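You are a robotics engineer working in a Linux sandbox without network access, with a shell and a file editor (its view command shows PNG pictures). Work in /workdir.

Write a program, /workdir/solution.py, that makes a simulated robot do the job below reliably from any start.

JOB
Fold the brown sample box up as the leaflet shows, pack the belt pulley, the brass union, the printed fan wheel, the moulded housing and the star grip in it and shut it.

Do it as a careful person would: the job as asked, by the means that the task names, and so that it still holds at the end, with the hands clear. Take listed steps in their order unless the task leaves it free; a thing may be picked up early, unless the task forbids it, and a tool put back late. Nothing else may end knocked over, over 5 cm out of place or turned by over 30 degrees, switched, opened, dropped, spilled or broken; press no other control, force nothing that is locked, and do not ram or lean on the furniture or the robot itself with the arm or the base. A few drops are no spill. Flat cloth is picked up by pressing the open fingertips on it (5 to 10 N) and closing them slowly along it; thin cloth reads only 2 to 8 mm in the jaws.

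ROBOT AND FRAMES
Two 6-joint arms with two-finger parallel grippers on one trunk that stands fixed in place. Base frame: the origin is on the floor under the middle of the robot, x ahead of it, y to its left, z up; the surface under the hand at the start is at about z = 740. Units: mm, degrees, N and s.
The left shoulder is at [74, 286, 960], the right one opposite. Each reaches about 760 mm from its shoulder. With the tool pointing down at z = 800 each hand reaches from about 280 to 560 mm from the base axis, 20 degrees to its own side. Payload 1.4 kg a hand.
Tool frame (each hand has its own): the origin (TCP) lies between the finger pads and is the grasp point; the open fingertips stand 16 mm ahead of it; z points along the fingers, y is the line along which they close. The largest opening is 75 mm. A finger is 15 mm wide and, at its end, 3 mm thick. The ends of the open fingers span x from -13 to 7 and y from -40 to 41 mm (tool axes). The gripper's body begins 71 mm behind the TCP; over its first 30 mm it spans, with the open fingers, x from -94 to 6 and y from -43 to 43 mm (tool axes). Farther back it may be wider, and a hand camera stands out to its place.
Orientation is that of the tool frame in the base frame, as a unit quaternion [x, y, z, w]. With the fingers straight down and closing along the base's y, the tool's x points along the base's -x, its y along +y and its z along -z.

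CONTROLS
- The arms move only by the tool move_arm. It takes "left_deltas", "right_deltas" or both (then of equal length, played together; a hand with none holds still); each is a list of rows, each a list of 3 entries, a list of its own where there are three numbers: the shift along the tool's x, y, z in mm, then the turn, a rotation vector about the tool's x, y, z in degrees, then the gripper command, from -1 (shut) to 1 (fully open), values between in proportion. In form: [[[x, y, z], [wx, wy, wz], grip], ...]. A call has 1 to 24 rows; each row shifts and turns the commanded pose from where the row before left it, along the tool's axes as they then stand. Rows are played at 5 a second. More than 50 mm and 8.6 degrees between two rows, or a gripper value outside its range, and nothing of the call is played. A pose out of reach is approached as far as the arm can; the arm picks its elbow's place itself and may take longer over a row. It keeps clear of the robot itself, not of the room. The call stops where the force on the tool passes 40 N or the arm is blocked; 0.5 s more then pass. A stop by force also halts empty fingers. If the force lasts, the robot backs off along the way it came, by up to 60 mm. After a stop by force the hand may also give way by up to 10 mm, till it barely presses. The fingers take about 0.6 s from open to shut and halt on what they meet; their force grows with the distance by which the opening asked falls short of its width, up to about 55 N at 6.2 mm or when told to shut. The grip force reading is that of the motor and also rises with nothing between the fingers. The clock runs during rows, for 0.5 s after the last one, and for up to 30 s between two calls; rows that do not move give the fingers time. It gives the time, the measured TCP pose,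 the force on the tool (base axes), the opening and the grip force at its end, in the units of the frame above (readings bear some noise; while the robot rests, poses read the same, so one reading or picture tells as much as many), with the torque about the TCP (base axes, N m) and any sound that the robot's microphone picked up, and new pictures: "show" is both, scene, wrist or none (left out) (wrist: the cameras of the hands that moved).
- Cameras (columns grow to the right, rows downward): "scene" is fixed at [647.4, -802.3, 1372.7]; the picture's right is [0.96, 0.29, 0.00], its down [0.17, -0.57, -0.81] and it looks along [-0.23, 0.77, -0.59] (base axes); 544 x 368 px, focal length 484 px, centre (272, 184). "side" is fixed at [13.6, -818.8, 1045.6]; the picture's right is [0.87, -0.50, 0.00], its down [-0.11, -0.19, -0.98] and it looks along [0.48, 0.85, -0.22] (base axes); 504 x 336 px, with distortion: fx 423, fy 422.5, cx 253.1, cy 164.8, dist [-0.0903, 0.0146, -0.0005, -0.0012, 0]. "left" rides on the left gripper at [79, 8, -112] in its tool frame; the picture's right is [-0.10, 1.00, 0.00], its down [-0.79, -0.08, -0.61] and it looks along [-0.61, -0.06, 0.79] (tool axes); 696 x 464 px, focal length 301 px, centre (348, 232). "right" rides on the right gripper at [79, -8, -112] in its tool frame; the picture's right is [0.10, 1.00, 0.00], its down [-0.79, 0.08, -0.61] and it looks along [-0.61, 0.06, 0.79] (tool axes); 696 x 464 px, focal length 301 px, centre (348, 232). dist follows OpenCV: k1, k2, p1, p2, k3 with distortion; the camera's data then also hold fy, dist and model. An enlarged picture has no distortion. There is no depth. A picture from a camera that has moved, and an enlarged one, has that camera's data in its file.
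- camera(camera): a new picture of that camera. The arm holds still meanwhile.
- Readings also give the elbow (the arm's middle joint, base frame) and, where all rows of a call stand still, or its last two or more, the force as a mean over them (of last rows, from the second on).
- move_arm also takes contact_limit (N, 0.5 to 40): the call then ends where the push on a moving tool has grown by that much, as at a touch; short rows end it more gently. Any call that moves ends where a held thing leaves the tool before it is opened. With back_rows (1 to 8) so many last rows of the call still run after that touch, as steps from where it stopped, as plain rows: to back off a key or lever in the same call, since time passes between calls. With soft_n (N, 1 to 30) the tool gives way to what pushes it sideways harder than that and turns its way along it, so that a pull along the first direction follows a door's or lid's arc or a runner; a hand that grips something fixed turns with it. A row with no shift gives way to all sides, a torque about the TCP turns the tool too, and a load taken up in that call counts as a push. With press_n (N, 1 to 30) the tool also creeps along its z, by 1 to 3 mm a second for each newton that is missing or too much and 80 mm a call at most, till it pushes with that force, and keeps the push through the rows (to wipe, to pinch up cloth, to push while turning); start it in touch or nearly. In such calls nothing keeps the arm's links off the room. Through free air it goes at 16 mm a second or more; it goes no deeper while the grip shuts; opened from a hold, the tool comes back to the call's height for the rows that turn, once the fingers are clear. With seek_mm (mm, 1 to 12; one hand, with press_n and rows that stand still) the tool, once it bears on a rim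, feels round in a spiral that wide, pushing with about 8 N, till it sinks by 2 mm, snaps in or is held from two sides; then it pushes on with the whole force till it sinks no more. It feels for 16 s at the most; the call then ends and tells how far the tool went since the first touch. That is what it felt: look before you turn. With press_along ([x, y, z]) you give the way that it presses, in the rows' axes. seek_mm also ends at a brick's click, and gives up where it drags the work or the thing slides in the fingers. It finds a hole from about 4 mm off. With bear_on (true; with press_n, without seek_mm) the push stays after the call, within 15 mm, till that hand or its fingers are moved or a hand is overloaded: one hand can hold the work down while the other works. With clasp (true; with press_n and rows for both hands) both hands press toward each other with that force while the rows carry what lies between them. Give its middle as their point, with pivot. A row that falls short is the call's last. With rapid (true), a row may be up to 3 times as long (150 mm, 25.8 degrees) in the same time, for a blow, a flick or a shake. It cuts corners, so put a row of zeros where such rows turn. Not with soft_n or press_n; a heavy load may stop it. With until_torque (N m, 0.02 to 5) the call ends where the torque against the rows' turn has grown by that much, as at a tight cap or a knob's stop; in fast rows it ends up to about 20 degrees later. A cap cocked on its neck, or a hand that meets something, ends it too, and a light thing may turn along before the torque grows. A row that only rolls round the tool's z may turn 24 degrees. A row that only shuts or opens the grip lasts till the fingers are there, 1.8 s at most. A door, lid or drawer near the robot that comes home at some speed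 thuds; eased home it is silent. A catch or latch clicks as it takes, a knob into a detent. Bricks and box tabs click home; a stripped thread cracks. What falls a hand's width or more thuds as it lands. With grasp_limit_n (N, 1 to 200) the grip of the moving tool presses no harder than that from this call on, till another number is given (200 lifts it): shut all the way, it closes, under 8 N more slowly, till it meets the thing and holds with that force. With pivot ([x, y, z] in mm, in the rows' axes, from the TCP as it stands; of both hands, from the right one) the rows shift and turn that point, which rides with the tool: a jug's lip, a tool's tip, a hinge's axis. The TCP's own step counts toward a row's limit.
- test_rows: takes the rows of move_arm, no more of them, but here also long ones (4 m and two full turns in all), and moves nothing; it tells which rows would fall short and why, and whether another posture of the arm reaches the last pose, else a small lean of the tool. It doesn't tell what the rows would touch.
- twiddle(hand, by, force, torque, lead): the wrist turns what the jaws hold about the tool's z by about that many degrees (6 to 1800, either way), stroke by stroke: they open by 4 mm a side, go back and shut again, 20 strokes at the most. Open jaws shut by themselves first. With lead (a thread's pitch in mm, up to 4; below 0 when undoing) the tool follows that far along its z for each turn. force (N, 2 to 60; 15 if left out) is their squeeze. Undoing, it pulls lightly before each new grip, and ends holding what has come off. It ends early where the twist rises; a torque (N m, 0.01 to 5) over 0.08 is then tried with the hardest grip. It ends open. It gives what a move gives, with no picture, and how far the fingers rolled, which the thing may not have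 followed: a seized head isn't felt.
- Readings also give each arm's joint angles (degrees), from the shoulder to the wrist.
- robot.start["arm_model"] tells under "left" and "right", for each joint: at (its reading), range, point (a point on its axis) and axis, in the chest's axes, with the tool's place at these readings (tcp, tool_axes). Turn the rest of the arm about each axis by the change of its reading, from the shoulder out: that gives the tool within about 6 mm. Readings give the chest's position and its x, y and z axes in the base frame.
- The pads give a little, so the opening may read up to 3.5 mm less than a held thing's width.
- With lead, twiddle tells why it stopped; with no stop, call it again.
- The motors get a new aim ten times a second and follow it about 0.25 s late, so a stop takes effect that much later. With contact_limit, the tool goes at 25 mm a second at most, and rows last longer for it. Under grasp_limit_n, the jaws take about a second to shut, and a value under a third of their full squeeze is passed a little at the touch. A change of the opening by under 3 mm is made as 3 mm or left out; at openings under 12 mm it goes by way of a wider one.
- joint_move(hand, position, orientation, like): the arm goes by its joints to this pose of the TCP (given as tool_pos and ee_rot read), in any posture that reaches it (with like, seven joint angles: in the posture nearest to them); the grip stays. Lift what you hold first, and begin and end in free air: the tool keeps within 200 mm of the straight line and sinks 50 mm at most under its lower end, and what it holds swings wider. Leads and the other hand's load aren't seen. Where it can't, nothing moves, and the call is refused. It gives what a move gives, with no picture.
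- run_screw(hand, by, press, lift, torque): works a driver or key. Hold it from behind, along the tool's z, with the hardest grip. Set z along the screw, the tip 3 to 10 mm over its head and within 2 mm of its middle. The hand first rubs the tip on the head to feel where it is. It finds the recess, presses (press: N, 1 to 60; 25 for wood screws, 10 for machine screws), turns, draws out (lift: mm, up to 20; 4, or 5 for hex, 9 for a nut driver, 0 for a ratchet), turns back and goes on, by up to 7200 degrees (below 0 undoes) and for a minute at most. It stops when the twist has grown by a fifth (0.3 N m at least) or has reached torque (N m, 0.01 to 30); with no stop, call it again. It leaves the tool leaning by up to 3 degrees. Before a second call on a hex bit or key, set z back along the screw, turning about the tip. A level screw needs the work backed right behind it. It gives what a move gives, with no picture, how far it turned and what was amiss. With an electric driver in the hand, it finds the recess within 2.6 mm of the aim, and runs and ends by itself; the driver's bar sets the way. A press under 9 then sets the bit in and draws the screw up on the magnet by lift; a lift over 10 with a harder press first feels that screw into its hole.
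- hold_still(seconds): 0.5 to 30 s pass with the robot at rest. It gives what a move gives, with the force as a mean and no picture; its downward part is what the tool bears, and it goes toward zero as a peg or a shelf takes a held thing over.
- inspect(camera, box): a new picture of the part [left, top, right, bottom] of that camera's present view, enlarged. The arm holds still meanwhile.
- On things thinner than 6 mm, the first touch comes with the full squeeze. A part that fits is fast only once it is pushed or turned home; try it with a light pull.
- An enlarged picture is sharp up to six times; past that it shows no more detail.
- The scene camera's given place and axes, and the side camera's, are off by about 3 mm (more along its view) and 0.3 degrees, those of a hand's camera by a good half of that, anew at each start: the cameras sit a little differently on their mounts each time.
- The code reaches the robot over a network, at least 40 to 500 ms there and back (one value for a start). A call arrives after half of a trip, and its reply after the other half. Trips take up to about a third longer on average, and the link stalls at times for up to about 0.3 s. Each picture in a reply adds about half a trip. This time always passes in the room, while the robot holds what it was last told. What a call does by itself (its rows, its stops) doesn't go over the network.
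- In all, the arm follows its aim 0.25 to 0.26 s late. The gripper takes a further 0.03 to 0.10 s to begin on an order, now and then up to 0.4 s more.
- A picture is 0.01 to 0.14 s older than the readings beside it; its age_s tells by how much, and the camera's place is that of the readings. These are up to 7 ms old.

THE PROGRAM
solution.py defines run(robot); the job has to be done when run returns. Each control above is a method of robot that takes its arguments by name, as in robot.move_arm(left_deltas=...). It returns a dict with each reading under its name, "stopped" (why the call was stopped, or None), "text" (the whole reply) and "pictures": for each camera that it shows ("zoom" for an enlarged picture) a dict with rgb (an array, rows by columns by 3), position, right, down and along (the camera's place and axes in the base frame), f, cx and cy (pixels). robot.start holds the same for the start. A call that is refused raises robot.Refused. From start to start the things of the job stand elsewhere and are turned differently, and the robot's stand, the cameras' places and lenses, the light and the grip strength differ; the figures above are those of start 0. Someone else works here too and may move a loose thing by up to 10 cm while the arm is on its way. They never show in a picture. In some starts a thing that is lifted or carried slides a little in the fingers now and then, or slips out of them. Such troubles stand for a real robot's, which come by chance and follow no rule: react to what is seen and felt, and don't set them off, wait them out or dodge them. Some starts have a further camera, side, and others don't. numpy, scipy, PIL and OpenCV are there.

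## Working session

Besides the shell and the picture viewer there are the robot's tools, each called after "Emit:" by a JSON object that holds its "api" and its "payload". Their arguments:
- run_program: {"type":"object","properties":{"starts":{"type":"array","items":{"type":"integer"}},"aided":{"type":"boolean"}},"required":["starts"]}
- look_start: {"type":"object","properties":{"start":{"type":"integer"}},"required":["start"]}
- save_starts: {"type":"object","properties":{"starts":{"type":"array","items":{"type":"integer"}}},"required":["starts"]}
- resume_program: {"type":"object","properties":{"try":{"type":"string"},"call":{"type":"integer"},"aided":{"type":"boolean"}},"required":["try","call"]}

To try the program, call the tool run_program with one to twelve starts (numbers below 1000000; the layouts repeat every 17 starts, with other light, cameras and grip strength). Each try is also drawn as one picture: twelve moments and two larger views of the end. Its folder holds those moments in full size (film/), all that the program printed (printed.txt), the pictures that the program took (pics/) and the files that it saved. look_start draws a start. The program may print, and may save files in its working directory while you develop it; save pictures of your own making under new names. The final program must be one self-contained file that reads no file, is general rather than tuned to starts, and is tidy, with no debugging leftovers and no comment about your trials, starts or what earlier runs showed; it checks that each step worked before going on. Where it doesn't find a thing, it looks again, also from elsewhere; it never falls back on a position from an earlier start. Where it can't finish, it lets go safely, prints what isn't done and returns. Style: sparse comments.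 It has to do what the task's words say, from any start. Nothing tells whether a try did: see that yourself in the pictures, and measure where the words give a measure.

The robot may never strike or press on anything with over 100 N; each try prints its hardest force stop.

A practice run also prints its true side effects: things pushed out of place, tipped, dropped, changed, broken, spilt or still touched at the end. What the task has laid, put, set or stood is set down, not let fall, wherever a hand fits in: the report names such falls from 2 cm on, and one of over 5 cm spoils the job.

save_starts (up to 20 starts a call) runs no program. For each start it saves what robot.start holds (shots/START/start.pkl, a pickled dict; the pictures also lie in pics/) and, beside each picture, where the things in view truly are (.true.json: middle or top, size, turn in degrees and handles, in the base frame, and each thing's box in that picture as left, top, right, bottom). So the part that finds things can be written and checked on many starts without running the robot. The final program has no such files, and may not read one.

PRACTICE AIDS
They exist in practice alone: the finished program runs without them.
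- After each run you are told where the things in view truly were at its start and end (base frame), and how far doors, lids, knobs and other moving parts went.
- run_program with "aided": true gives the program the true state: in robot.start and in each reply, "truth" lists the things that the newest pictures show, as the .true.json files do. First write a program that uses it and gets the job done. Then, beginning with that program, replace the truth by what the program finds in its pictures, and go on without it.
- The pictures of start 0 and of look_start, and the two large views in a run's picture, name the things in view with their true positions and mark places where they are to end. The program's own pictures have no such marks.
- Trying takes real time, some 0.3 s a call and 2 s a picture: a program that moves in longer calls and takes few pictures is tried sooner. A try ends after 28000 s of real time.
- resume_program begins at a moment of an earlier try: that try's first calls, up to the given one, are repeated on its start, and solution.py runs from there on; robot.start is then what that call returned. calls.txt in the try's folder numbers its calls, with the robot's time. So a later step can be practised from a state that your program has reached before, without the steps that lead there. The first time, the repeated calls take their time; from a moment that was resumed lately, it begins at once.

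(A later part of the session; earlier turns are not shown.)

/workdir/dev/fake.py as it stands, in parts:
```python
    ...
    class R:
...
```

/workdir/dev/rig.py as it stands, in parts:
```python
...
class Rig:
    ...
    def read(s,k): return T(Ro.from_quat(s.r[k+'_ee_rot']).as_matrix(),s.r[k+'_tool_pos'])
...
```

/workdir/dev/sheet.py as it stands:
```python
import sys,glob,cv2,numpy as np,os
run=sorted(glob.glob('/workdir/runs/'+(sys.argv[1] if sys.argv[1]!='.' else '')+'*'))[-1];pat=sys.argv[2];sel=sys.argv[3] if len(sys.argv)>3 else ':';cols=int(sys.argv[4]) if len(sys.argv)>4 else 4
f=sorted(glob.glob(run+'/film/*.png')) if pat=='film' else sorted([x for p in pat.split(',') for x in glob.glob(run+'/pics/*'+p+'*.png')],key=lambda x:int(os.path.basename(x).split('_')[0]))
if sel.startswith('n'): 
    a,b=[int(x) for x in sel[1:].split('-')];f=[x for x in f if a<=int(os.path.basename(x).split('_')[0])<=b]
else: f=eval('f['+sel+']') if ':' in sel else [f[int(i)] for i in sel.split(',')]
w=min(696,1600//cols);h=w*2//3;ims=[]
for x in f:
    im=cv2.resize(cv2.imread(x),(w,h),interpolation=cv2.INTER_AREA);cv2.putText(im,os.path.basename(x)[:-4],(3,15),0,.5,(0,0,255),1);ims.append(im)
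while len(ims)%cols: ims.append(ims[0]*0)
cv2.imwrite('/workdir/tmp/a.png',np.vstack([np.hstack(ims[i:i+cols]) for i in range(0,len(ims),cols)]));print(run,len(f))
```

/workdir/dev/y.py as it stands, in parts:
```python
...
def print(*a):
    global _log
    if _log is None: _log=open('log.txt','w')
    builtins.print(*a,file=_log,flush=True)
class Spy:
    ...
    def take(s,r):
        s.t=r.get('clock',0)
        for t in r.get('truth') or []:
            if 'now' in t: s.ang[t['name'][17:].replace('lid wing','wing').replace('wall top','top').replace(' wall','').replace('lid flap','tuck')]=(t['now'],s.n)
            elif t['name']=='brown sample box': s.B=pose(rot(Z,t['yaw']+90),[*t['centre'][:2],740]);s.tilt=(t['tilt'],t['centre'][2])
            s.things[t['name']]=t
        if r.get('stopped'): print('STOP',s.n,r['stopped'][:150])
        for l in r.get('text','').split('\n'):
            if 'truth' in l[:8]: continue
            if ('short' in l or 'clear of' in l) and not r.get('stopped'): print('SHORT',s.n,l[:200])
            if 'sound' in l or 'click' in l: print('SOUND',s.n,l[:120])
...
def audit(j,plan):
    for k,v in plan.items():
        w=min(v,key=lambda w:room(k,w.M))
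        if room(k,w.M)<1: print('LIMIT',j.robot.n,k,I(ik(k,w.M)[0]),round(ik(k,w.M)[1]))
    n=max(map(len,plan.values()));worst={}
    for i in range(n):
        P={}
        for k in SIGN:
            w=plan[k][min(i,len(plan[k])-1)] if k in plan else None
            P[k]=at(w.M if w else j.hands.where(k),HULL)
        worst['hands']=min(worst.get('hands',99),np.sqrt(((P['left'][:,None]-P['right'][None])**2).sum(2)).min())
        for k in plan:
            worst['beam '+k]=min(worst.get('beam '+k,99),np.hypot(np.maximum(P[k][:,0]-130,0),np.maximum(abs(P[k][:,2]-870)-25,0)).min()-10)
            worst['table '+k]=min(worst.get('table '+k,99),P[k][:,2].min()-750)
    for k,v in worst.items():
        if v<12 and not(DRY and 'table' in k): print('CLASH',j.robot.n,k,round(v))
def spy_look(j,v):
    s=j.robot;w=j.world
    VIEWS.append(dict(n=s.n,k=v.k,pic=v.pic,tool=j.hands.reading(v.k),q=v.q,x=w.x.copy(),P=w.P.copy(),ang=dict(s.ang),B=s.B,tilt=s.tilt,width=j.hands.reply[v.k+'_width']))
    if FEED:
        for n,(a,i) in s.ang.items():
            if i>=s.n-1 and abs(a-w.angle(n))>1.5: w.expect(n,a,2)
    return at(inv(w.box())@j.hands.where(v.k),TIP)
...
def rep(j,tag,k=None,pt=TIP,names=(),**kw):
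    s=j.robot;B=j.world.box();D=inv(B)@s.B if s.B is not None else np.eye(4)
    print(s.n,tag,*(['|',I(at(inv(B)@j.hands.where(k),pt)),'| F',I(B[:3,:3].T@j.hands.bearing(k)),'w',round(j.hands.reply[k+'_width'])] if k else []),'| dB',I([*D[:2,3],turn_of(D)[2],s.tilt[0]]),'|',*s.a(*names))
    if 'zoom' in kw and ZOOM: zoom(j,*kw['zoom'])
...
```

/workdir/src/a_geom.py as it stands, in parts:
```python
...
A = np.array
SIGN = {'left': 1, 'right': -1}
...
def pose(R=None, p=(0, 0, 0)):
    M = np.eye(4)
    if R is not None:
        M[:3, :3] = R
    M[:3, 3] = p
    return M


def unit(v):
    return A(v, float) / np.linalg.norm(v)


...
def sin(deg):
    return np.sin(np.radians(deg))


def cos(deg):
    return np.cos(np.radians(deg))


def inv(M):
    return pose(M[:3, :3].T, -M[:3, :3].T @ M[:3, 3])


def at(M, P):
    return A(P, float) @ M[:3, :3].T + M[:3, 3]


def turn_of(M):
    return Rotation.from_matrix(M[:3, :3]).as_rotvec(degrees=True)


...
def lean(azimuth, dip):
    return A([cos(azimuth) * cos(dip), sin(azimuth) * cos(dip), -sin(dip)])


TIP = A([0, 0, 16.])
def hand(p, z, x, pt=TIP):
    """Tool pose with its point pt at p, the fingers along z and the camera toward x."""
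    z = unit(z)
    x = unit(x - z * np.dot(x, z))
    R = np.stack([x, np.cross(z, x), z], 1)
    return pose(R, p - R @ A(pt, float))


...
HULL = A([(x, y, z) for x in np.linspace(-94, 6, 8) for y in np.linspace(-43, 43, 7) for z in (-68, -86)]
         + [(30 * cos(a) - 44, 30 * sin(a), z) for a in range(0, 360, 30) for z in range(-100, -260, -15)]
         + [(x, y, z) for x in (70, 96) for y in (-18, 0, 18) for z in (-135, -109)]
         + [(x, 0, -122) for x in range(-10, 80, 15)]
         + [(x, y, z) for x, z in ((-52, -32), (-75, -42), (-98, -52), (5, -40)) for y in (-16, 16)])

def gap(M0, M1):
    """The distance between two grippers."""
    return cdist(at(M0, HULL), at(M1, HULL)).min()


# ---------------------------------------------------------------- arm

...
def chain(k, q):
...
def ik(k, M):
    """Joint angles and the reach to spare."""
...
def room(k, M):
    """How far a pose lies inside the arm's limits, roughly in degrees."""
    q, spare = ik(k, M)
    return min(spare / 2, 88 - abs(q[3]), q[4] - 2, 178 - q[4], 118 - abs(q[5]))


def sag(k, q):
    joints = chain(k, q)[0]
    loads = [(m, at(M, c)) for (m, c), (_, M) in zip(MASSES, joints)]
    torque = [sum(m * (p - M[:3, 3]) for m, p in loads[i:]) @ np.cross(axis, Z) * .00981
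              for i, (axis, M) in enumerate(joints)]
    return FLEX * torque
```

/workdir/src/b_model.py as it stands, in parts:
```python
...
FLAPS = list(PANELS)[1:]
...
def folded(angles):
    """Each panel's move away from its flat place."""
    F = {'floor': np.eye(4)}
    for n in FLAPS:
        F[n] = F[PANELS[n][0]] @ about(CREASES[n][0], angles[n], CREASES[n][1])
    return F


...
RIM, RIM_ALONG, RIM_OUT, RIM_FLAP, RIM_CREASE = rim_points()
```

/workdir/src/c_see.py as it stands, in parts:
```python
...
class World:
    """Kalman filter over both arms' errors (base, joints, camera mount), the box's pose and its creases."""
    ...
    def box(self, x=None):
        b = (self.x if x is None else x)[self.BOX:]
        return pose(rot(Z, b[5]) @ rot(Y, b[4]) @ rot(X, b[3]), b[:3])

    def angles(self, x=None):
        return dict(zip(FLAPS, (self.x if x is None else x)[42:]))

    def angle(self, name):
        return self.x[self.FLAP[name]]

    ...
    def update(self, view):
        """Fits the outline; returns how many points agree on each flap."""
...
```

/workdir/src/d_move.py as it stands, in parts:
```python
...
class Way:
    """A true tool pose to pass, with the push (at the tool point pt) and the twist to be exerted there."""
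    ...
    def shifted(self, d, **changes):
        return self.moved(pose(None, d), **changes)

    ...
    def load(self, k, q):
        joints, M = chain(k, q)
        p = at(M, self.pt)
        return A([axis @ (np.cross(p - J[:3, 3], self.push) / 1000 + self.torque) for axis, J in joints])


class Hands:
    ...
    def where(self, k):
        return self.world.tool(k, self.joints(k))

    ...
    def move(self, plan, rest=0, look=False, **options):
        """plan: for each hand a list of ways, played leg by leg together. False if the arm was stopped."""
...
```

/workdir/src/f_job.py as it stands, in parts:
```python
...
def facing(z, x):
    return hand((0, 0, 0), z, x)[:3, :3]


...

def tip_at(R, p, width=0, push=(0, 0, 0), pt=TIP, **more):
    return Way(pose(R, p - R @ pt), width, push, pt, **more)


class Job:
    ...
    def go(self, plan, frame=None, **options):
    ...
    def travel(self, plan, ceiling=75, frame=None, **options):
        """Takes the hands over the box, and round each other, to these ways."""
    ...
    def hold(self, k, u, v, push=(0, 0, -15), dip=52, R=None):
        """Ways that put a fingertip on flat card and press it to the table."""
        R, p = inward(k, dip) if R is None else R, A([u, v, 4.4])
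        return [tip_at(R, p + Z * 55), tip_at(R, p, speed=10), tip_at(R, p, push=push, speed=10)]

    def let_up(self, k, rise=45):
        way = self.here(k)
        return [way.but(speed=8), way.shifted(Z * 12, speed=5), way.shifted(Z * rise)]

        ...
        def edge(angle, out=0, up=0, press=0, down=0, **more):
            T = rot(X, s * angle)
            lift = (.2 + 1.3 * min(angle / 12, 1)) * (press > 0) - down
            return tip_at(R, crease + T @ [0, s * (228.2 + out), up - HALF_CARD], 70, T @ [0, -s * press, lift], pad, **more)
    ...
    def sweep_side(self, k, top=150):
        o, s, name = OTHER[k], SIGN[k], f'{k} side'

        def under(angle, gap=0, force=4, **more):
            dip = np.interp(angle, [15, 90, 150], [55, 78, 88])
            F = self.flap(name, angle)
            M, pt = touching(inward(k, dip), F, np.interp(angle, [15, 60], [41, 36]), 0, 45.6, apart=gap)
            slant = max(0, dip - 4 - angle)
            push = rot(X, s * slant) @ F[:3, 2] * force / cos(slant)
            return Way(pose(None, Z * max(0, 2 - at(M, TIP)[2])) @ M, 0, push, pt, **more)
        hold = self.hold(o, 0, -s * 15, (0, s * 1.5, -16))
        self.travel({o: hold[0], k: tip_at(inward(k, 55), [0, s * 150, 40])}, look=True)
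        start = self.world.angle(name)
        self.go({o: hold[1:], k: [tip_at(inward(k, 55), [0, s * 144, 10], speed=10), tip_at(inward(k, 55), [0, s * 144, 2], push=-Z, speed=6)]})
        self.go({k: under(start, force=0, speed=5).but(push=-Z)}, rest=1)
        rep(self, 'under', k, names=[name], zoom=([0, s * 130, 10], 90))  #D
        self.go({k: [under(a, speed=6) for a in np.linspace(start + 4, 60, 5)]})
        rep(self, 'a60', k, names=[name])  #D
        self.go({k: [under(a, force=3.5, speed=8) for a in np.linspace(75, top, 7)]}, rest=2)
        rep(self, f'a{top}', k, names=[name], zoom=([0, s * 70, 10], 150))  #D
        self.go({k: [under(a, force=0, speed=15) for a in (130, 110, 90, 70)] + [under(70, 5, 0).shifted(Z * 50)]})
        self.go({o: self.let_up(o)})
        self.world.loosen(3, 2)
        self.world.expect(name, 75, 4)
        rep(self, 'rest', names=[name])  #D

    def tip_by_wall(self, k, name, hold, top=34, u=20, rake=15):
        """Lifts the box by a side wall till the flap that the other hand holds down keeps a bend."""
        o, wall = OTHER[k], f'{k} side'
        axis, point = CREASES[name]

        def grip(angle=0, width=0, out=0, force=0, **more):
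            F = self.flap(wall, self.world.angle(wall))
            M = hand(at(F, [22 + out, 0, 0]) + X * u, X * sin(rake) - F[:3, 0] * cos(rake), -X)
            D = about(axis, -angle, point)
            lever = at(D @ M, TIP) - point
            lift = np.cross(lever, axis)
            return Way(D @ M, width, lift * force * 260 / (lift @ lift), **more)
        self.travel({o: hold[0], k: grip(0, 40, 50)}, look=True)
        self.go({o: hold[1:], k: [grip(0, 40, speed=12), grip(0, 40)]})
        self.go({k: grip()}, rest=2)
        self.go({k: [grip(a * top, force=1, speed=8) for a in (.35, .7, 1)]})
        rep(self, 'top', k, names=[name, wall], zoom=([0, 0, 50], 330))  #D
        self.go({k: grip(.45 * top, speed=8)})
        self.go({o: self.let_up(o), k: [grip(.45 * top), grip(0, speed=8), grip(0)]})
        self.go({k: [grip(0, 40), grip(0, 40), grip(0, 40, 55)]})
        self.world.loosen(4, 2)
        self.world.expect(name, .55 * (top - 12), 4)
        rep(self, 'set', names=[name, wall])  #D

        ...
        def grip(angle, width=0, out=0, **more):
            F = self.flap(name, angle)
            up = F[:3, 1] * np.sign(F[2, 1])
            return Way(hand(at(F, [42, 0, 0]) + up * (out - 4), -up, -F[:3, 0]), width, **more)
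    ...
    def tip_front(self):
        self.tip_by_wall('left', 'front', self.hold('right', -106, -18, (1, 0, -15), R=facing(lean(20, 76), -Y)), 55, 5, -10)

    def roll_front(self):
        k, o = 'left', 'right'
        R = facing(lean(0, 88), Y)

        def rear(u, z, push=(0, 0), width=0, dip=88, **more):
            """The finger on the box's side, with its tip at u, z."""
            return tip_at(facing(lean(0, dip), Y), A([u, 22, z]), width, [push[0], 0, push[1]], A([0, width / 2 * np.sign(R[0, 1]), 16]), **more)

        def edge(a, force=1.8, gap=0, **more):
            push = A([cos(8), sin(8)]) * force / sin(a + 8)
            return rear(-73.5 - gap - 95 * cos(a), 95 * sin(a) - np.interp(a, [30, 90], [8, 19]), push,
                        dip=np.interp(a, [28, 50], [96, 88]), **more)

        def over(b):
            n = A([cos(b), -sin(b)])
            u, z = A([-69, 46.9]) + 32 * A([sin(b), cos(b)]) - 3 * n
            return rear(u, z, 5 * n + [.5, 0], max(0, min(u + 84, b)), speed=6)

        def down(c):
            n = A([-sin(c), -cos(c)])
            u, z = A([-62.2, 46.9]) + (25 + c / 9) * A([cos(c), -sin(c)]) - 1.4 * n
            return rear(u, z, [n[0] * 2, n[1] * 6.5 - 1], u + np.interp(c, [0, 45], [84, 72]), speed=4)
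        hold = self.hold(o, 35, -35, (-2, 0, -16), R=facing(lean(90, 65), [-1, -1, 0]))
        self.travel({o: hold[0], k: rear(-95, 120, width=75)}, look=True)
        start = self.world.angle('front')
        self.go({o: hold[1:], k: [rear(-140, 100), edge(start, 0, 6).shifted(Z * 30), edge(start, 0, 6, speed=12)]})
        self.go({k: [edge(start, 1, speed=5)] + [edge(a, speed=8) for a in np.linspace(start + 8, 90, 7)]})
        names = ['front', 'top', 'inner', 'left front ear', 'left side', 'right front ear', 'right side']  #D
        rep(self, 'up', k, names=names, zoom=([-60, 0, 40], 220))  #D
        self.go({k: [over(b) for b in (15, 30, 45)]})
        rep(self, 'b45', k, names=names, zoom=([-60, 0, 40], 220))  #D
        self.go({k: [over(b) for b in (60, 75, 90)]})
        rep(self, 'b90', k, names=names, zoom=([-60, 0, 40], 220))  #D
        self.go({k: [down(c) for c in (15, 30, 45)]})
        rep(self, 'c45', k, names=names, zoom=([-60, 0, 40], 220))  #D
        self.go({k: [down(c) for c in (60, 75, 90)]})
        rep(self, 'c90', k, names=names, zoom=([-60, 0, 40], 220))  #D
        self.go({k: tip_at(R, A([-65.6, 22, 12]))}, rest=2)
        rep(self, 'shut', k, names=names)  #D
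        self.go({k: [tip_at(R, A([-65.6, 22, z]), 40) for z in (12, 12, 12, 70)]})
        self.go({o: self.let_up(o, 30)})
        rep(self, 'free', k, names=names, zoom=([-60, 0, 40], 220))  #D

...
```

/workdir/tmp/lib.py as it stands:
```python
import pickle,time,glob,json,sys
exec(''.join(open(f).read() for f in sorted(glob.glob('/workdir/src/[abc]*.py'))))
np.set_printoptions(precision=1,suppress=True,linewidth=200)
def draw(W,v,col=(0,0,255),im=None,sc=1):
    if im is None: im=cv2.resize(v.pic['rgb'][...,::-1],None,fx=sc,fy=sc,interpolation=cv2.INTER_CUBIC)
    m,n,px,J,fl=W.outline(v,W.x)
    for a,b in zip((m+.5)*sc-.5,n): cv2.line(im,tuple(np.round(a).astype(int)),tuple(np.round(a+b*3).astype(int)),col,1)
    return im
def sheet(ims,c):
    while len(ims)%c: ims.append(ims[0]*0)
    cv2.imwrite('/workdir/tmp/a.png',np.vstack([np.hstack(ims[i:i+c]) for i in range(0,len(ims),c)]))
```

```bash
cd /workdir
python3 - <<'E'
s=open('src/a_geom.py').read()
a=s.index("def gap(M0, M1)");b=s.index("# ---------------------------------------------------------------- arm")
s=s[:a].rstrip()+"\n\n\n"+s[b:]
s=s.replace("def sag(k, q):",'''def gap(left, right):
    """The distance between the two grippers and wrists."""
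    points = []
    for k, M in zip(SIGN, (left, right)):
        wrist = chain(k, ik(k, M)[0])[0][3][1]
        points.append(np.vstack([at(M, HULL), at(wrist, [[-65, 0, 75], [-5, 0, 30], [0, 0, -3]])]))
    radius = np.r_[np.full(len(HULL), 4), 38, 48, 52]
    return (cdist(*points) - radius - radius[:, None]).min()


def sag(k, q):''')
s=s.replace("for z in range(-100, -260, -15)]","for z in range(-100, -200, -15)]")
open('src/a_geom.py','w').write(s)
s=open('dev/y.py').read()
a=s.index("    n=max(map(len,plan.values()));worst={}");b=s.index("def spy_look(j")
s=s[:a]+'''    n=max(map(len,plan.values()));worst={}
    F=folded(j.world.angles());B=j.world.box();rim=at(B,np.einsum('nij,nj->ni',A([F[f] for f in FLAPS])[RIM_FLAP],np.c_[RIM,np.ones(len(RIM))])[:,:3])
    def low(k,v): worst[k]=min(worst.get(k,99),v)
    for i in range(n):
        M={k:plan[k][min(i,len(plan[k])-1)].M if k in plan else LAST.get(k,j.hands.where(k)) for k in SIGN}
        low('hands',gap(M['left'],M['right']))
        for k in plan:
            P=at(M[k],HULL);ax=at(M[k],[[-44,0,z] for z in range(-115,-240,-15)])
            low('beam '+k,np.hypot(np.maximum(P[:,0]-135,0),np.maximum(abs(P[:,2]-870)-25,0)).min())
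            low('axis '+k,np.hypot(np.maximum(ax[:,0]-135,0),np.maximum(abs(ax[:,2]-870)-25,0)).min()-73)
            low('table '+k,P[:,2].min()-745);low('box '+k,cdist(P[:-8],rim).min())
    LAST.update({k:v[-1].M for k,v in plan.items()})
    for k,v in worst.items():
        if v<(15 if k=='hands' else 8) and not(DRY and 'table' in k): print('CLASH',j.robot.n,k,round(v))
LAST={}
'''+s[b:]
s=s.replace("if r.get('stopped'): print","if 'would meet' in r.get('text','') and not r.get('stopped'): r['stopped']='short'+r['text'].split('would meet')[1][:60]\n        if r.get('stopped'): print")
open('dev/y.py','w').write(s)
s=open('src/f_job.py').read()
s=s.replace("""        self.go({o: self.let_up(o), k: [grip(.45 * top), grip(0, speed=8), grip(0)]})
        self.go({k: [grip(0, 40), grip(0, 40), grip(0, 40, 55)]})""","""        self.go({o: self.let_up(o)})
        self.go({k: [grip(0, speed=8), grip(0), grip(0, 40), grip(0, 40), grip(0, 40, 55)]})""")
s=s.replace("self.go({k: grip(.45 * top, speed=8)})","self.go({k: grip(.55 * top, speed=8)})")
s=s.replace("R = facing(lean(0, 88), Y)","R = facing(lean(0, 88) - .15 * Y, Y)").replace("facing(lean(0, dip), Y), A([u, 22, z])","facing(lean(0, dip) - .15 * Y, Y), A([u, 50, z])").replace("A([-65.6, 22,","A([-65.6, 50,").replace("rear(-73.5 - gap - 95 * cos(a), 95 * sin(a)","rear(-73.5 - gap - 98 * cos(a), 98 * sin(a)").replace("[30, 90], [8, 19]","[30, 90], [8, 22]")
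s=s.replace("self.hold('right', -106, -18, (1, 0, -15), R=facing(lean(20, 76), -Y))","self.hold('right', -106, -22, (1, 0, -15), R=facing(lean(50, 68), -Y))")
s=s.replace("self.hold(o, 35, -35,","self.hold(o, 38, -35,")
open('src/f_job.py','w').write(s)
E
dev/b; python3 dev/fake.py 13 5 14
```

```text
layout 13 sim time 239
   left side CLASH 24 box right 1
   right side CLASH 34 box left 2
   left ears CLASH 52 hands 11
   left ears CLASH 56 box right 3
   right ears CLASH 67 hands 11
   right ears CLASH 71 box left 3
   front CLASH 94 box right 2
layout 5 sim time 243
   calibrate CLASH 2 hands 4
   calibrate LIMIT 3 right 48 10 133 17 86 137 256
   left side CLASH 24 box right 3
   right side CLASH 34 box left 2
   left ears CLASH 52 hands 11
   left ears CLASH 56 box right 2
   right ears CLASH 67 hands 11
   right ears CLASH 71 box left 4
   front CLASH 94 box right 1
layout 14 sim time 246
   straighten LIMIT 5 left 22 80 22 69 67 24 1
   left side CLASH 25 box right 5
   right side CLASH 35 box left 2
   left ears CLASH 53 hands 11
   left ears CLASH 57 box right 6
   right ears LIMIT 68 right 27 30 114 28 77 -119 187
   right ears CLASH 68 hands 11
   right ears CLASH 72 box left 1
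   tip front CLASH 79 axis right 8
   front CLASH 95 box right 2
```

```bash
cd /workdir; sed -i "s/^    r=R();G/    G['Hands'].joints=lambda s,k:s.aim[k]+G['sag'](k,s.aim[k])\n    r=R();G/" dev/fake.py; python3 dev/fake.py 13;  dev/b "from=023_start13:tip front"
```

```text
layout 13 sim time 248
   right side CLASH 34 box left 2
   left ears CLASH 52 hands 11
   right ears CLASH 57 hands 13
   tip front CLASH 72 hands 13
resume 023_start13 call 72
```

Emit:
{"api": "resume_program", "payload": {"try": "023_start13", "call": 72, "aided": true}}

```text
start 13: the program ran to its end; ended at 236 s after 10 calls; force stops 0; side effects: return box is still touched; picture: runs/028_start13/film.png
truly, at the start (base frame, mm): brown sample box middle [404.0, -59.0, 741.0], turned -89.0 degrees; belt pulley middle [320.0, 217.0, 748.0], turned -58.0 degrees; brown sample box inside top [406.0, -59.0, 743.0], turned -89.0 degrees; brass union middle [452.0, 261.0, 749.0], turned -21.0 degrees; printed fan wheel middle [285.0, -249.0, 749.0], turned -98.0 degrees; moulded housing middle [430.0, -262.0, 748.0], turned 105.0 degrees; star grip middle [356.0, -331.0, 749.0], turned -88.0 degrees; brown sample box right front ear middle [313.0, -175.0, 741.0], turned to -0.0 degrees (shut 90.0, open 0.0); brown sample box right side middle [407.0, -173.0, 741.0], turned to 0.0 degrees (shut 90.0, open 0.0); brown sample box left front ear middle [307.0, 53.0, 741.0], turned to -0.0 degrees (shut 90.0, open 0.0); brown sample box front wall middle [312.0, -61.0, 741.0], turned to -0.0 degrees (shut 90.0, open 0.0); brown sample box wall top middle [286.0, -62.0, 741.0], turned to -0.0 degrees (shut 90.0, open 0.0); brown sample box inner wall middle [261.0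, -62.0, 741.0], turned to 0.0 degrees (shut 90.0, open 0.0); brown sample box right back ear middle [498.0, -170.0, 741.0], turned to 0.0 degrees (shut 90.0, open 0.0); brown sample box left side middle [401.0, 55.0, 741.0], turned to 0.0 degrees (shut 90.0, open 0.0); brown sample box back wall middle [496.0, -56.0, 741.0], turned to -0.0 degrees (shut 90.0, open 0.0)
truly, at the end (base frame, mm): brown sample box middle [389.0, -18.0, 741.0], turned -89.0 degrees; belt pulley middle [320.0, 217.0, 748.0], turned -58.0 degrees; brown sample box inside top [390.0, -18.0, 743.0], turned -89.0 degrees; brass union middle [452.0, 261.0, 749.0], turned -21.0 degrees; printed fan wheel middle [285.0, -249.0, 749.0], turned -98.0 degrees; moulded housing middle [430.0, -262.0, 748.0], turned 105.0 degrees; star grip middle [356.0, -331.0, 749.0], turned -88.0 degrees; brown sample box right back ear middle [463.0, -93.0, 771.0], turned to 74.3 degrees (shut 90.0, open 0.0); brown sample box right side middle [391.0, -118.0, 763.0], turned to 69.6 degrees (shut 90.0, open 0.0); brown sample box back wall middle [480.0, -16.0, 741.0], turned to 0.1 degrees (shut 90.0, open 0.0); brown sample box inner wall middle [253.0, -21.0, 773.0], turned to -0.0 degrees (shut 90.0, open 0.0); brown sample box wall top middle [275.0, -20.0, 762.0], turned to 1.3 degrees (shut 90.0, open 0.0); brown sample box left front ear middle [313.0, 53.0, 771.0], turned to 72.1 degrees (shut 90.0, open 0.0); brown sample box front wall middle [299.0, -20.0, 751.0], turned to 24.3 degrees (shut 90.0, open 0.0); brown sample box right front ear middle [316.0, -93.0, 772.0], turned to 72.3 degrees (shut 90.0, open 0.0); brown sample box left back ear middle [464.0, 60.0, 770.0], turned to 63.3 degrees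 (shut 90.0, open 0.0)
truly, parts that move: brown sample box right front ear turns from 90 (shut) to 0 (open) degrees: -0 at the start, -0 to 73.7 on the way, 72.3 at the end; brown sample box right side turns from 90 (shut) to 0 (open) degrees: 0 at the start, 0 to 70.5 on the way, 69.6 at the end; brown sample box left front ear turns from 90 (shut) to 0 (open) degrees: -0 at the start, -0 to 74.9 on the way, 72.1 at the end; brown sample box front wall turns from 90 (shut) to 0 (open) degrees: -0 at the start, -0.1 to 54.3 on the way, 24.3 at the end; brown sample box wall top turns from 90 (shut) to 0 (open) degrees: -0 at the start, -0 to 1.9 on the way, 1.3 at the end; brown sample box inner wall turns from 90 (shut) to 0 (open) degrees: 0 at the start, 0 to 0 on the way, -0 at the end; brown sample box right back ear turns from 90 (shut) to 0 (open) degrees: 0 at the start, 0 to 74.3 on the way, 74.3 at the end; brown sample box left side turns from 90 (shut) to 0 (open) degrees: 0 at the start, 0 to 72.5 on the way, 71.9 at the end
```

```bash
cd /workdir; dev/lg; python3 dev/sheet.py . zoom -6: 3
```

```text
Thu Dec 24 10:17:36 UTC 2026
== runs/028_start13
# tip front 72 205
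76 top | -45 98 76 | F -4 -2 -2 w 2 | dB -24 -3 0 55 | 54.3 71.6
80 set | dB 4 -6 0 0 | 24.5 71.9
# front 80 227
STOP 82 short the robot's body; short by 4.0 mm and 0.0 degrees)
right_to
Traceback (most recent call last):
  File "solution.py", line 895, in run
    marks[n]=pickle.dumps(snapshot(j));print('#',n,spy.n,round(spy.t));f()
                                                                       ~^^
  File "solution.py", line 791, in roll_front
    self.go({o: hold[1:], k: [rear(-140, 100), edge(start, 0, 6).shifted(Z * 30), edge(start, 0, 6, speed=12)]})
    ~~~~~~~^^^^^^^^^^^^^^^^^^^^^^^^^^^^^^^^^^^^^^^^^^^^^^^^^^^^^^^^^^^^^^^^^^^^^^^^^^^^^^^^^^^^^^^^^^^^^^^^^^^^^
  File "solution.py", line 583, in go
    raise Failed('the arm was stopped')
<run_path>.Failed: the arm was stopped

/workdir/runs/028_start13 1
```

View /workdir/tmp/a.png

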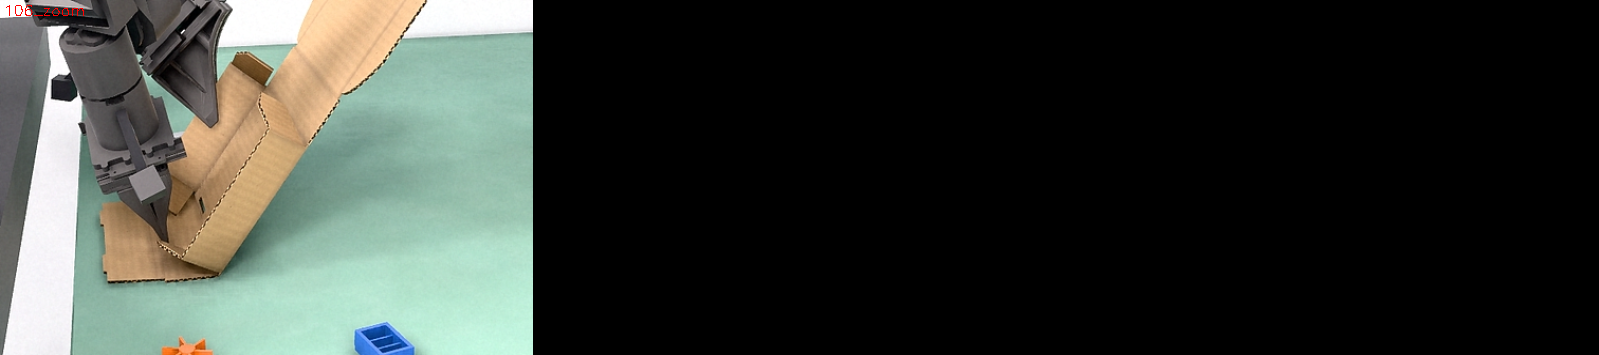

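```bash
cd /workdir; cat > dev/p3.py <<'E'
def run(robot):
    w=World(740);h=Hands(robot,w);rng=np.random.default_rng(1);out=[]
    h.move({'right':Way(hand([330,-330,900],-Z,-X),0,swing=True),'left':Way(hand([330,60,860],-Z,[-1,1,0]),0,swing=True)})
    while len(out)<300:
        z=unit(-Z+np.r_[rng.normal(0,.2),rng.normal(-.15,.2),0]);a=rng.uniform(60,200);wd=rng.choice([0,0,75])
        L=hand([140,rng.uniform(-10,110),rng.uniform(742,830)],z,[cos(a),sin(a),0])
        Ls=[pose(None,X*d)@L for d in np.arange(161,-1,-7.)]
        if min(room('left',M) for M in Ls)<3: continue
        M=h.sent['left'];rows=[]
        for N in Ls: D=inv(M)@N;M=N;rows.append([D[:3,3].tolist(),turn_of(D).tolist(),wd/37.5-1])
        out.append((Ls,wd,robot.test_rows(left_deltas=rows)['text']))
    pickle.dump(out,open('probe.pkl','wb'))
E
dev/b add=dev/p3.py
```

```text
(no output)
```

Emit:
{"api": "run_program", "payload": {"starts": [13], "aided": true}}

```text
start 13: the program ran to its end; ended at 69 s after 301 calls; force stops 0; side effects: none; picture: runs/029_start13/film.png
truly, at the start (base frame, mm): brown sample box middle [404.0, -59.0, 741.0], turned -89.0 degrees; belt pulley middle [320.0, 217.0, 748.0], turned -58.0 degrees; brown sample box inside top [406.0, -59.0, 743.0], turned -89.0 degrees; brass union middle [452.0, 261.0, 749.0], turned -21.0 degrees; printed fan wheel middle [285.0, -249.0, 749.0], turned -98.0 degrees; moulded housing middle [430.0, -262.0, 748.0], turned 105.0 degrees; star grip middle [356.0, -331.0, 749.0], turned -88.0 degrees; brown sample box right front ear middle [313.0, -175.0, 741.0], turned to -0.0 degrees (shut 90.0, open 0.0); brown sample box right side middle [407.0, -173.0, 741.0], turned to 0.0 degrees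 (shut 90.0, open 0.0); brown sample box left front ear middle [307.0, 53.0, 741.0], turned to -0.0 degrees (shut 90.0, open 0.0); brown sample box front wall middle [312.0, -61.0, 741.0], turned to -0.0 degrees (shut 90.0, open 0.0); brown sample box wall top middle [286.0, -62.0, 741.0], turned to -0.0 degrees (shut 90.0, open 0.0); brown sample box inner wall middle [261.0, -62.0, 741.0], turned to 0.0 degrees (shut 90.0, open 0.0); brown sample box right back ear middle [498.0, -170.0, 741.0], turned to 0.0 degrees (shut 90.0, open 0.0); brown sample box left side middle [401.0, 55.0, 741.0], turned to 0.0 degrees (shut 90.0, open 0.0); brown sample box back wall middle [496.0, -56.0, 741.0], turned to -0.0 degrees (shut 90.0, open 0.0)
truly, at the end (base frame, mm): brown sample box middle [404.0, -59.0, 741.0], turned -89.0 degrees; belt pulley middle [320.0, 217.0, 748.0], turned -58.0 degrees; brown sample box inside top [406.0, -59.0, 743.0], turned -89.0 degrees; brass union middle [452.0, 261.0, 749.0], turned -21.0 degrees; printed fan wheel middle [285.0, -249.0, 749.0], turned -98.0 degrees; moulded housing middle [430.0, -262.0, 748.0], turned 105.0 degrees; star grip middle [356.0, -331.0, 749.0], turned -88.0 degrees; brown sample box left front ear middle [307.0, 53.0, 741.0], turned to -0.0 degrees (shut 90.0, open 0.0); brown sample box left side middle [401.0, 55.0, 741.0], turned to 0.0 degrees (shut 90.0, open 0.0); brown sample box front wall middle [312.0, -61.0, 741.0], turned to -0.0 degrees (shut 90.0, open 0.0); brown sample box wall top middle [286.0, -62.0, 741.0], turned to -0.0 degrees (shut 90.0, open 0.0); brown sample box inner wall middle [261.0, -62.0, 741.0], turned to 0.0 degrees (shut 90.0, open 0.0); brown sample box left back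 ear middle [492.0, 58.0, 741.0], turned to 0.0 degrees (shut 90.0, open 0.0); brown sample box right front ear middle [313.0, -175.0, 741.0], turned to -0.0 degrees (shut 90.0, open 0.0); brown sample box back wall middle [496.0, -56.0, 741.0], turned to -0.0 degrees (shut 90.0, open 0.0); brown sample box right side middle [407.0, -173.0, 741.0], turned to 0.0 degrees (shut 90.0, open 0.0)
truly, parts that move: brown sample box right front ear turns from 90 (shut) to 0 (open) degrees: -0 at the start, -0 to -0 on the way, -0 at the end; brown sample box right side turns from 90 (shut) to 0 (open) degrees: 0 at the start, 0 to 0 on the way, 0 at the end; brown sample box left front ear turns from 90 (shut) to 0 (open) degrees: -0 at the start, -0 to -0 on the way, -0 at the end; brown sample box front wall turns from 90 (shut) to 0 (open) degrees: -0 at the start, -0 to -0 on the way, -0 at the end; brown sample box wall top turns from 90 (shut) to 0 (open) degrees: -0 at the start, -0 to -0 on the way, -0 at the end; brown sample box inner wall turns from 90 (shut) to 0 (open) degrees: 0 at the start, 0 to 0 on the way, 0 at the end; brown sample box right back ear turns from 90 (shut) to 0 (open) degrees: 0 at the start, 0 to 0 on the way, 0 at the end; brown sample box left side turns from 90 (shut) to 0 (open) degrees: 0 at the start, 0 to 0 on the way, 0 at the end
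```

```bash
cd /workdir; cat > tmp/cap3.py <<'E'
exec(open('tmp/lib.py').read())
import re
from scipy.optimize import least_squares
o=pickle.load(open(sorted(glob.glob('runs/029*/probe.pkl'))[-1],'rb'));Bd=[]
for Ls,wd,t in o:
    m=re.search(r"\(row (\d+): the arm would meet the robot's body; short by ([\d.]+) mm",t)
    if m and int(m.group(1))>1 and float(m.group(2))<=8: Bd.append((pose(None,X*float(m.group(2)))@Ls[int(m.group(1))-1],wd))
print(len(Bd))
P=A([at(M,HULL) for M,_ in Bd]);wd=A([w for _,w in Bd])
def cl(p,P=P):
    d=np.c_[P[...,0].ravel()-p[0],abs(P[...,2].ravel()-(p[1]+p[2])/2)-(p[2]-p[1])/2]
    return ((np.hypot(*np.maximum(d,0).T)+np.minimum(d.max(1),0))-p[3]).reshape(len(P),-1)
f=least_squares(lambda p:cl(p).min(1),[135,845,895,20],loss='soft_l1');c=cl(f.x)
print(f.x,np.percentile(c.min(1),[0,5,25,50,75,95,100]),[np.median(c.min(1)[wd==w]) for w in(0,75)])
for i in np.argsort(-c.min(1))[:60:6]: M=Bd[i][0];print(round(c[i].min()),wd[i],at(M,TIP),M[:3,2]*10,round(np.degrees(np.arctan2(M[1,0],M[0,0]))),HULL[c[i].argmin()])
b=pickle.loads(pickle.load(open('runs/028_start13/marks.pkl','rb'))['end']);print(at(b['hands']['sent']['left'],TIP),b['hands']['sent']['left'][:3,2]*10,b['world']['x'][:12],b['world']['x'][36:42])
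E
python3 tmp/cap3.py
```

```text
237
[ 188865.  -187682.8  189445.3 -188563.6] [-0.4 -0.4 -0.3 -0.2  0.2  2.5  6.8] [np.float64(-0.21642280516971368), np.float64(-0.1809826868120581)]
7 0 [176.   26.  813.6] [ -0.2   0.8 -10. ] 117 [-98.  16. -52.]
4 0 [200.   89.3 813.5] [  0.8   0.2 -10. ] 67 [-98.  16. -52.]
2 0 [210.   81.  773.7] [  0.5  -0.1 -10. ] 88 [-94.  43. -86.]
2 0 [172.   13.5 828.4] [-1.2  0.6 -9.9] -179 [  5. -16. -40.]
1 75 [176.   85.5 822.1] [-0.1 -1.9 -9.8] 77 [-52.  16. -32.]
1 75 [188.   10.9 783.1] [ -0.3  -0.7 -10. ] 96 [  6.  43. -86.]
1 75 [173.   -6.7 808.3] [-1.1 -0.3 -9.9] 137 [-94.  43. -68.]
1 0 [186.  107.7 806.4] [ 1.4  0.3 -9.9] 148 [-98. -16. -52.]
0 0 [174.   83.3 823.8] [ -0.2   0.5 -10. ] 139 [  5.  16. -40.]
0 0 [162.   52.6 769.2] [-3.9 -1.4 -9.1] 152 [ -44.   30. -130.]
[215.1  19.8 802.1] [-1.1 -1.9 -9.8] [ 1.1  1.3 -0.5  0.  -1.1  0.  -0.1  0.5 -0.1  1.5  0.3  0.6] [384.2 -15.5 740.   -0.    0.    1.2]
```

```bash
cd /workdir; python3 - <<'E'
s=open('tmp/cap3.py').read()
s=s.replace("f=least_squares(lambda p:cl(p).min(1),[135,845,895,20],loss='soft_l1')","f=min((least_squares(lambda p:cl(p).min(1),[135,z,895,r],loss='soft_l1',bounds=([80,700,860,0],[190,859,950,60])) for z in(780,820,850) for r in(5,30)),key=lambda f:f.cost)").replace("[:60:6]","[:200:20]")
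open('tmp/cap3.py','w').write(s)
E
python3 tmp/cap3.py
```

```text
237
[166.2 859.  871.8   0. ] [-6.4 -6.  -3.8 -0.7  2.7 10.5 23.1] [np.float64(-1.2160584659948057), np.float64(-0.27330854045783326)]
23 0 [164.   18.4 776.1] [-4.2 -3.  -8.6] -170 [  6.  43. -68.]
9 0 [164.   63.2 764.7] [-2.6 -2.3 -9.4] 169 [  6. -43. -68.]
5 75 [169.    5.9 818.4] [-2.4 -0.1 -9.7] 111 [  5. -16. -40.]
3 0 [189.   67.2 791.5] [ 0.6 -2.1 -9.7] 127 [  6.  -28.7 -68. ]
1 0 [180.   74.3 818.4] [ 0.8 -0.7 -9.9] 128 [  5. -16. -40.]
0 0 [190.   59.9 796.9] [-1.1 -3.  -9.5] 67 [-52. -16. -32.]
-1 75 [213.   27.4 779.3] [  0.7   0.1 -10. ] 80 [ -8.3 -43.  -68. ]
-2 75 [175.   57.3 761.2] [-2.9 -4.9 -8.2] 100 [-36.9 -43.  -68. ]
-3 0 [196.   56.8 779.2] [-1.3 -0.3 -9.9] 79 [-22.6 -43.  -68. ]
-4 0 [196.   34.6 818. ] [ 1.7 -2.4 -9.6] 66 [-52. -16. -32.]
[215.1  19.8 802.1] [-1.1 -1.9 -9.8] [ 1.1  1.3 -0.5  0.  -1.1  0.  -0.1  0.5 -0.1  1.5  0.3  0.6] [384.2 -15.5 740.   -0.    0.    1.2]
```

```bash
cd /workdir
python3 - <<'E'
s=open('src/f_job.py').read()
a=s.index("        hold = self.hold(o, 38, -35,");b=s.index("        names = ['front', 'top', 'inner'")
s=s[:a]+'''
        def hook(a, force=0, clear=0, **more):
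            width = np.interp(a, [40, 70], [75, 30])
            return tip_at(R, A([-69.5 - clear - 95 * cos(a), 18, 95 * sin(a) - 9]), width, A([cos(15), 0, sin(15)]) * force / sin(a + 15),
                          A([0, -width / 2 * np.sign(R[0, 1]), 16]), **more)
        hold = self.hold(o, 38, -35, (-2, 0, -16), R=facing(lean(90, 65), [-1, -1, 0]))
        self.travel({o: hold[0], k: rear(-85, 110, width=75)}, look=True)
        start = self.world.angle('front')
        self.go({o: hold[1:], k: [hook(start, 0, 7).shifted(Z * 30), hook(start, 0, 7, speed=12)]})
        self.go({k: [hook(start, 1.5, speed=5)] + [hook(a, 1.9, speed=8) for a in np.linspace(start + 8, 82, 6)]})
        rep(self, 'hooked', k, names=['front', 'top'])  #D
        self.go({k: [hook(60, speed=15), hook(40, speed=15), hook(40, 0, 5).shifted(Z * 25), edge(40, 0, 8).shifted(Z * 25)]}, rest=1)
        rep(self, 'let go', k, names=['front', 'top'])  #D
        self.go({k: [edge(40, 0, 8, speed=12), edge(40, 1, speed=5)] + [edge(a, speed=8) for a in np.linspace(50, 90, 5)]})
'''+s[b:]
s=s.replace("""def rear(u, z, push=(0, 0), width=0, dip=88, **more):""","def rear(u, z, push=(0, 0), width=0, **more):").replace("facing(lean(0, dip) - .15 * Y, Y), A([u, 50, z])","R, A([u, 50, z])").replace(",\n                        dip=np.interp(a, [28, 50], [96, 88]), **more)",", **more)").replace("R = facing(lean(0, 88) - .15 * Y, Y)","R = facing(lean(-90, 81), Y)").replace("[30, 90], [8, 22]","[40, 90], [12, 22]")
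s=s.replace("push, **more)\n\n        def over","push, **more)\n\n        def over")
open('src/f_job.py','w').write(s)
s=open('dev/y.py').read()
a=s.index("            low('beam '+k");b=s.index("            low('table '+k")
s=s[:a]+"            low('beam '+k,np.hypot(np.maximum(P[:,0]-140,0),np.maximum(abs(P[:,2]-868)-22,0)).min()-28)\n"+s[b:]
open('dev/y.py','w').write(s)
E
dev/b; python3 dev/fake.py 13;  dev/b "from=028_start13:front"
```

```text
layout 13 sim time 254
   right side CLASH 34 box left 2
   left ears CLASH 44 beam left 7
   left ears CLASH 52 hands 11
   right ears CLASH 57 hands 13
   right ears CLASH 59 beam right 7
   tip front CLASH 72 hands 13
   tip front CLASH 75 beam left -6
   front CLASH 82 hands 7
resume 028_start13 call 80
```

Emit:
{"api": "resume_program", "payload": {"try": "028_start13", "call": 80, "aided": true}}

```text
start 13: the program ran to its end; ended at 266 s after 18 calls; force stops 0; side effects: return box inner is still touched; picture: runs/030_start13/film.png
truly, at the start (base frame, mm): brown sample box middle [404.0, -59.0, 741.0], turned -89.0 degrees; belt pulley middle [320.0, 217.0, 748.0], turned -58.0 degrees; brown sample box inside top [406.0, -59.0, 743.0], turned -89.0 degrees; brass union middle [452.0, 261.0, 749.0], turned -21.0 degrees; printed fan wheel middle [285.0, -249.0, 749.0], turned -98.0 degrees; moulded housing middle [430.0, -262.0, 748.0], turned 105.0 degrees; star grip middle [356.0, -331.0, 749.0], turned -88.0 degrees; brown sample box right front ear middle [313.0, -175.0, 741.0], turned to -0.0 degrees (shut 90.0, open 0.0); brown sample box right side middle [407.0, -173.0, 741.0], turned to 0.0 degrees (shut 90.0, open 0.0); brown sample box left front ear middle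 [307.0, 53.0, 741.0], turned to -0.0 degrees (shut 90.0, open 0.0); brown sample box front wall middle [312.0, -61.0, 741.0], turned to -0.0 degrees (shut 90.0, open 0.0); brown sample box wall top middle [286.0, -62.0, 741.0], turned to -0.0 degrees (shut 90.0, open 0.0); brown sample box inner wall middle [261.0, -62.0, 741.0], turned to 0.0 degrees (shut 90.0, open 0.0); brown sample box right back ear middle [498.0, -170.0, 741.0], turned to 0.0 degrees (shut 90.0, open 0.0); brown sample box left side middle [401.0, 55.0, 741.0], turned to 0.0 degrees (shut 90.0, open 0.0); brown sample box back wall middle [496.0, -56.0, 741.0], turned to -0.0 degrees (shut 90.0, open 0.0)
truly, at the end (base frame, mm): brown sample box middle [417.0, -21.0, 741.0], turned -93.0 degrees; belt pulley middle [320.0, 217.0, 748.0], turned -58.0 degrees; brown sample box inside top [419.0, -21.0, 743.0], turned -93.0 degrees; brass union middle [452.0, 261.0, 749.0], turned -21.0 degrees; printed fan wheel middle [285.0, -249.0, 749.0], turned -98.0 degrees; moulded housing middle [430.0, -262.0, 748.0], turned 105.0 degrees; star grip middle [356.0, -331.0, 749.0], turned -88.0 degrees; brown sample box inner wall middle [343.0, -17.0, 815.0], turned to 1.5 degrees (shut 90.0, open 0.0); brown sample box left front ear middle [357.0, 62.0, 776.0], turned to 92.7 degrees (shut 90.0, open 0.0); brown sample box wall top middle [343.0, -17.0, 790.0], turned to 5.0 degrees (shut 90.0, open 0.0); brown sample box right side middle [411.0, -124.0, 761.0], turned to 57.1 degrees (shut 90.0, open 0.0); brown sample box right back ear middle [485.0, -107.0, 774.0], turned to 74.1 degrees (shut 90.0, open 0.0); brown sample box front wall middle [345.0, -17.0, 764.0], turned to 83.7 degrees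 (shut 90.0, open 0.0); brown sample box right front ear middle [348.0, -97.0, 776.0], turned to 92.8 degrees (shut 90.0, open 0.0); brown sample box back wall middle [508.0, -25.0, 741.0], turned to 0.0 degrees (shut 90.0, open 0.0); brown sample box left side middle [422.0, 83.0, 761.0], turned to 57.6 degrees (shut 90.0, open 0.0)
truly, parts that move: brown sample box right front ear turns from 90 (shut) to 0 (open) degrees: -0 at the start, -0 to 158.5 on the way, 92.8 at the end; brown sample box right side turns from 90 (shut) to 0 (open) degrees: 0 at the start, 0 to 70.5 on the way, 57.1 at the end; brown sample box left front ear turns from 90 (shut) to 0 (open) degrees: -0 at the start, -0 to 157.5 on the way, 92.7 at the end; brown sample box front wall turns from 90 (shut) to 0 (open) degrees: -0 at the start, -0.1 to 120.7 on the way, 83.7 at the end; brown sample box wall top turns from 90 (shut) to 0 (open) degrees: -0 at the start, -0 to 15.4 on the way, 5 at the end; brown sample box inner wall turns from 90 (shut) to 0 (open) degrees: 0 at the start, 0 to 12.4 on the way, 1.5 at the end; brown sample box right back ear turns from 90 (shut) to 0 (open) degrees: 0 at the start, 0 to 74.3 on the way, 74.1 at the end; brown sample box left side turns from 90 (shut) to 0 (open) degrees: 0 at the start, 0 to 72.5 on the way, 57.6 at the end
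```

```bash
cd /workdir; dev/lg; python3 dev/sheet.py . zoom -6: 3
```

```text
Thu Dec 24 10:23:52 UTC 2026
== runs/030_start13
# front 80 227
CLASH 82 hands 8
83 hooked | -67 16 88 | F 4 -2 1 w 30 | dB 5 -3 -0 0 | 75.8 7.6
84 let go | -158 48 76 | F -2 2 1 w 0 | dB 5 -3 -0 0 | 35.5 1.4
85 up | -72 46 83 | F -2 2 -2 w 0 | dB 5 -3 -0 0 | 84.9 6.9 6.0 87.3 66.8 87.3 66.4
87 b45 | -59 47 77 | F 2 -0 -5 w 35 | dB 5 -3 -0 0 | 100.9 15.4 12.4 121.6 64.9 121.0 64.5
89 b90 | -78 53 53 | F 8 -2 -8 w 47 | dB 5 -3 -0 0 | 108.2 7.4 1.5 141.8 61.1 141.4 60.9
91 c45 | -67 50 51 | F 1 -2 -16 w 32 | dB 5 -3 -0 0 | 113.7 6.4 1.5 153.1 57.1 152.9 57.0
93 c90 | -52 50 48 | F -2 -1 -18 w 11 | dB 5 -3 -0 0 | 118.6 7.1 1.5 157.1 51.6 158.5 51.7
95 shut | -44 50 47 | F 1 -5 -15 w 0 | dB 5 -3 -0 0 | 120.7 6.9 1.5 157.5 48.3 157.6 48.3
97 free | -74 55 67 | F 0 -0 1 w 40 | dB 31 -5 -4 0 | 84.9 5.1 1.5 92.8 57.6 92.8 57.1
/workdir/runs/030_start13 6
```

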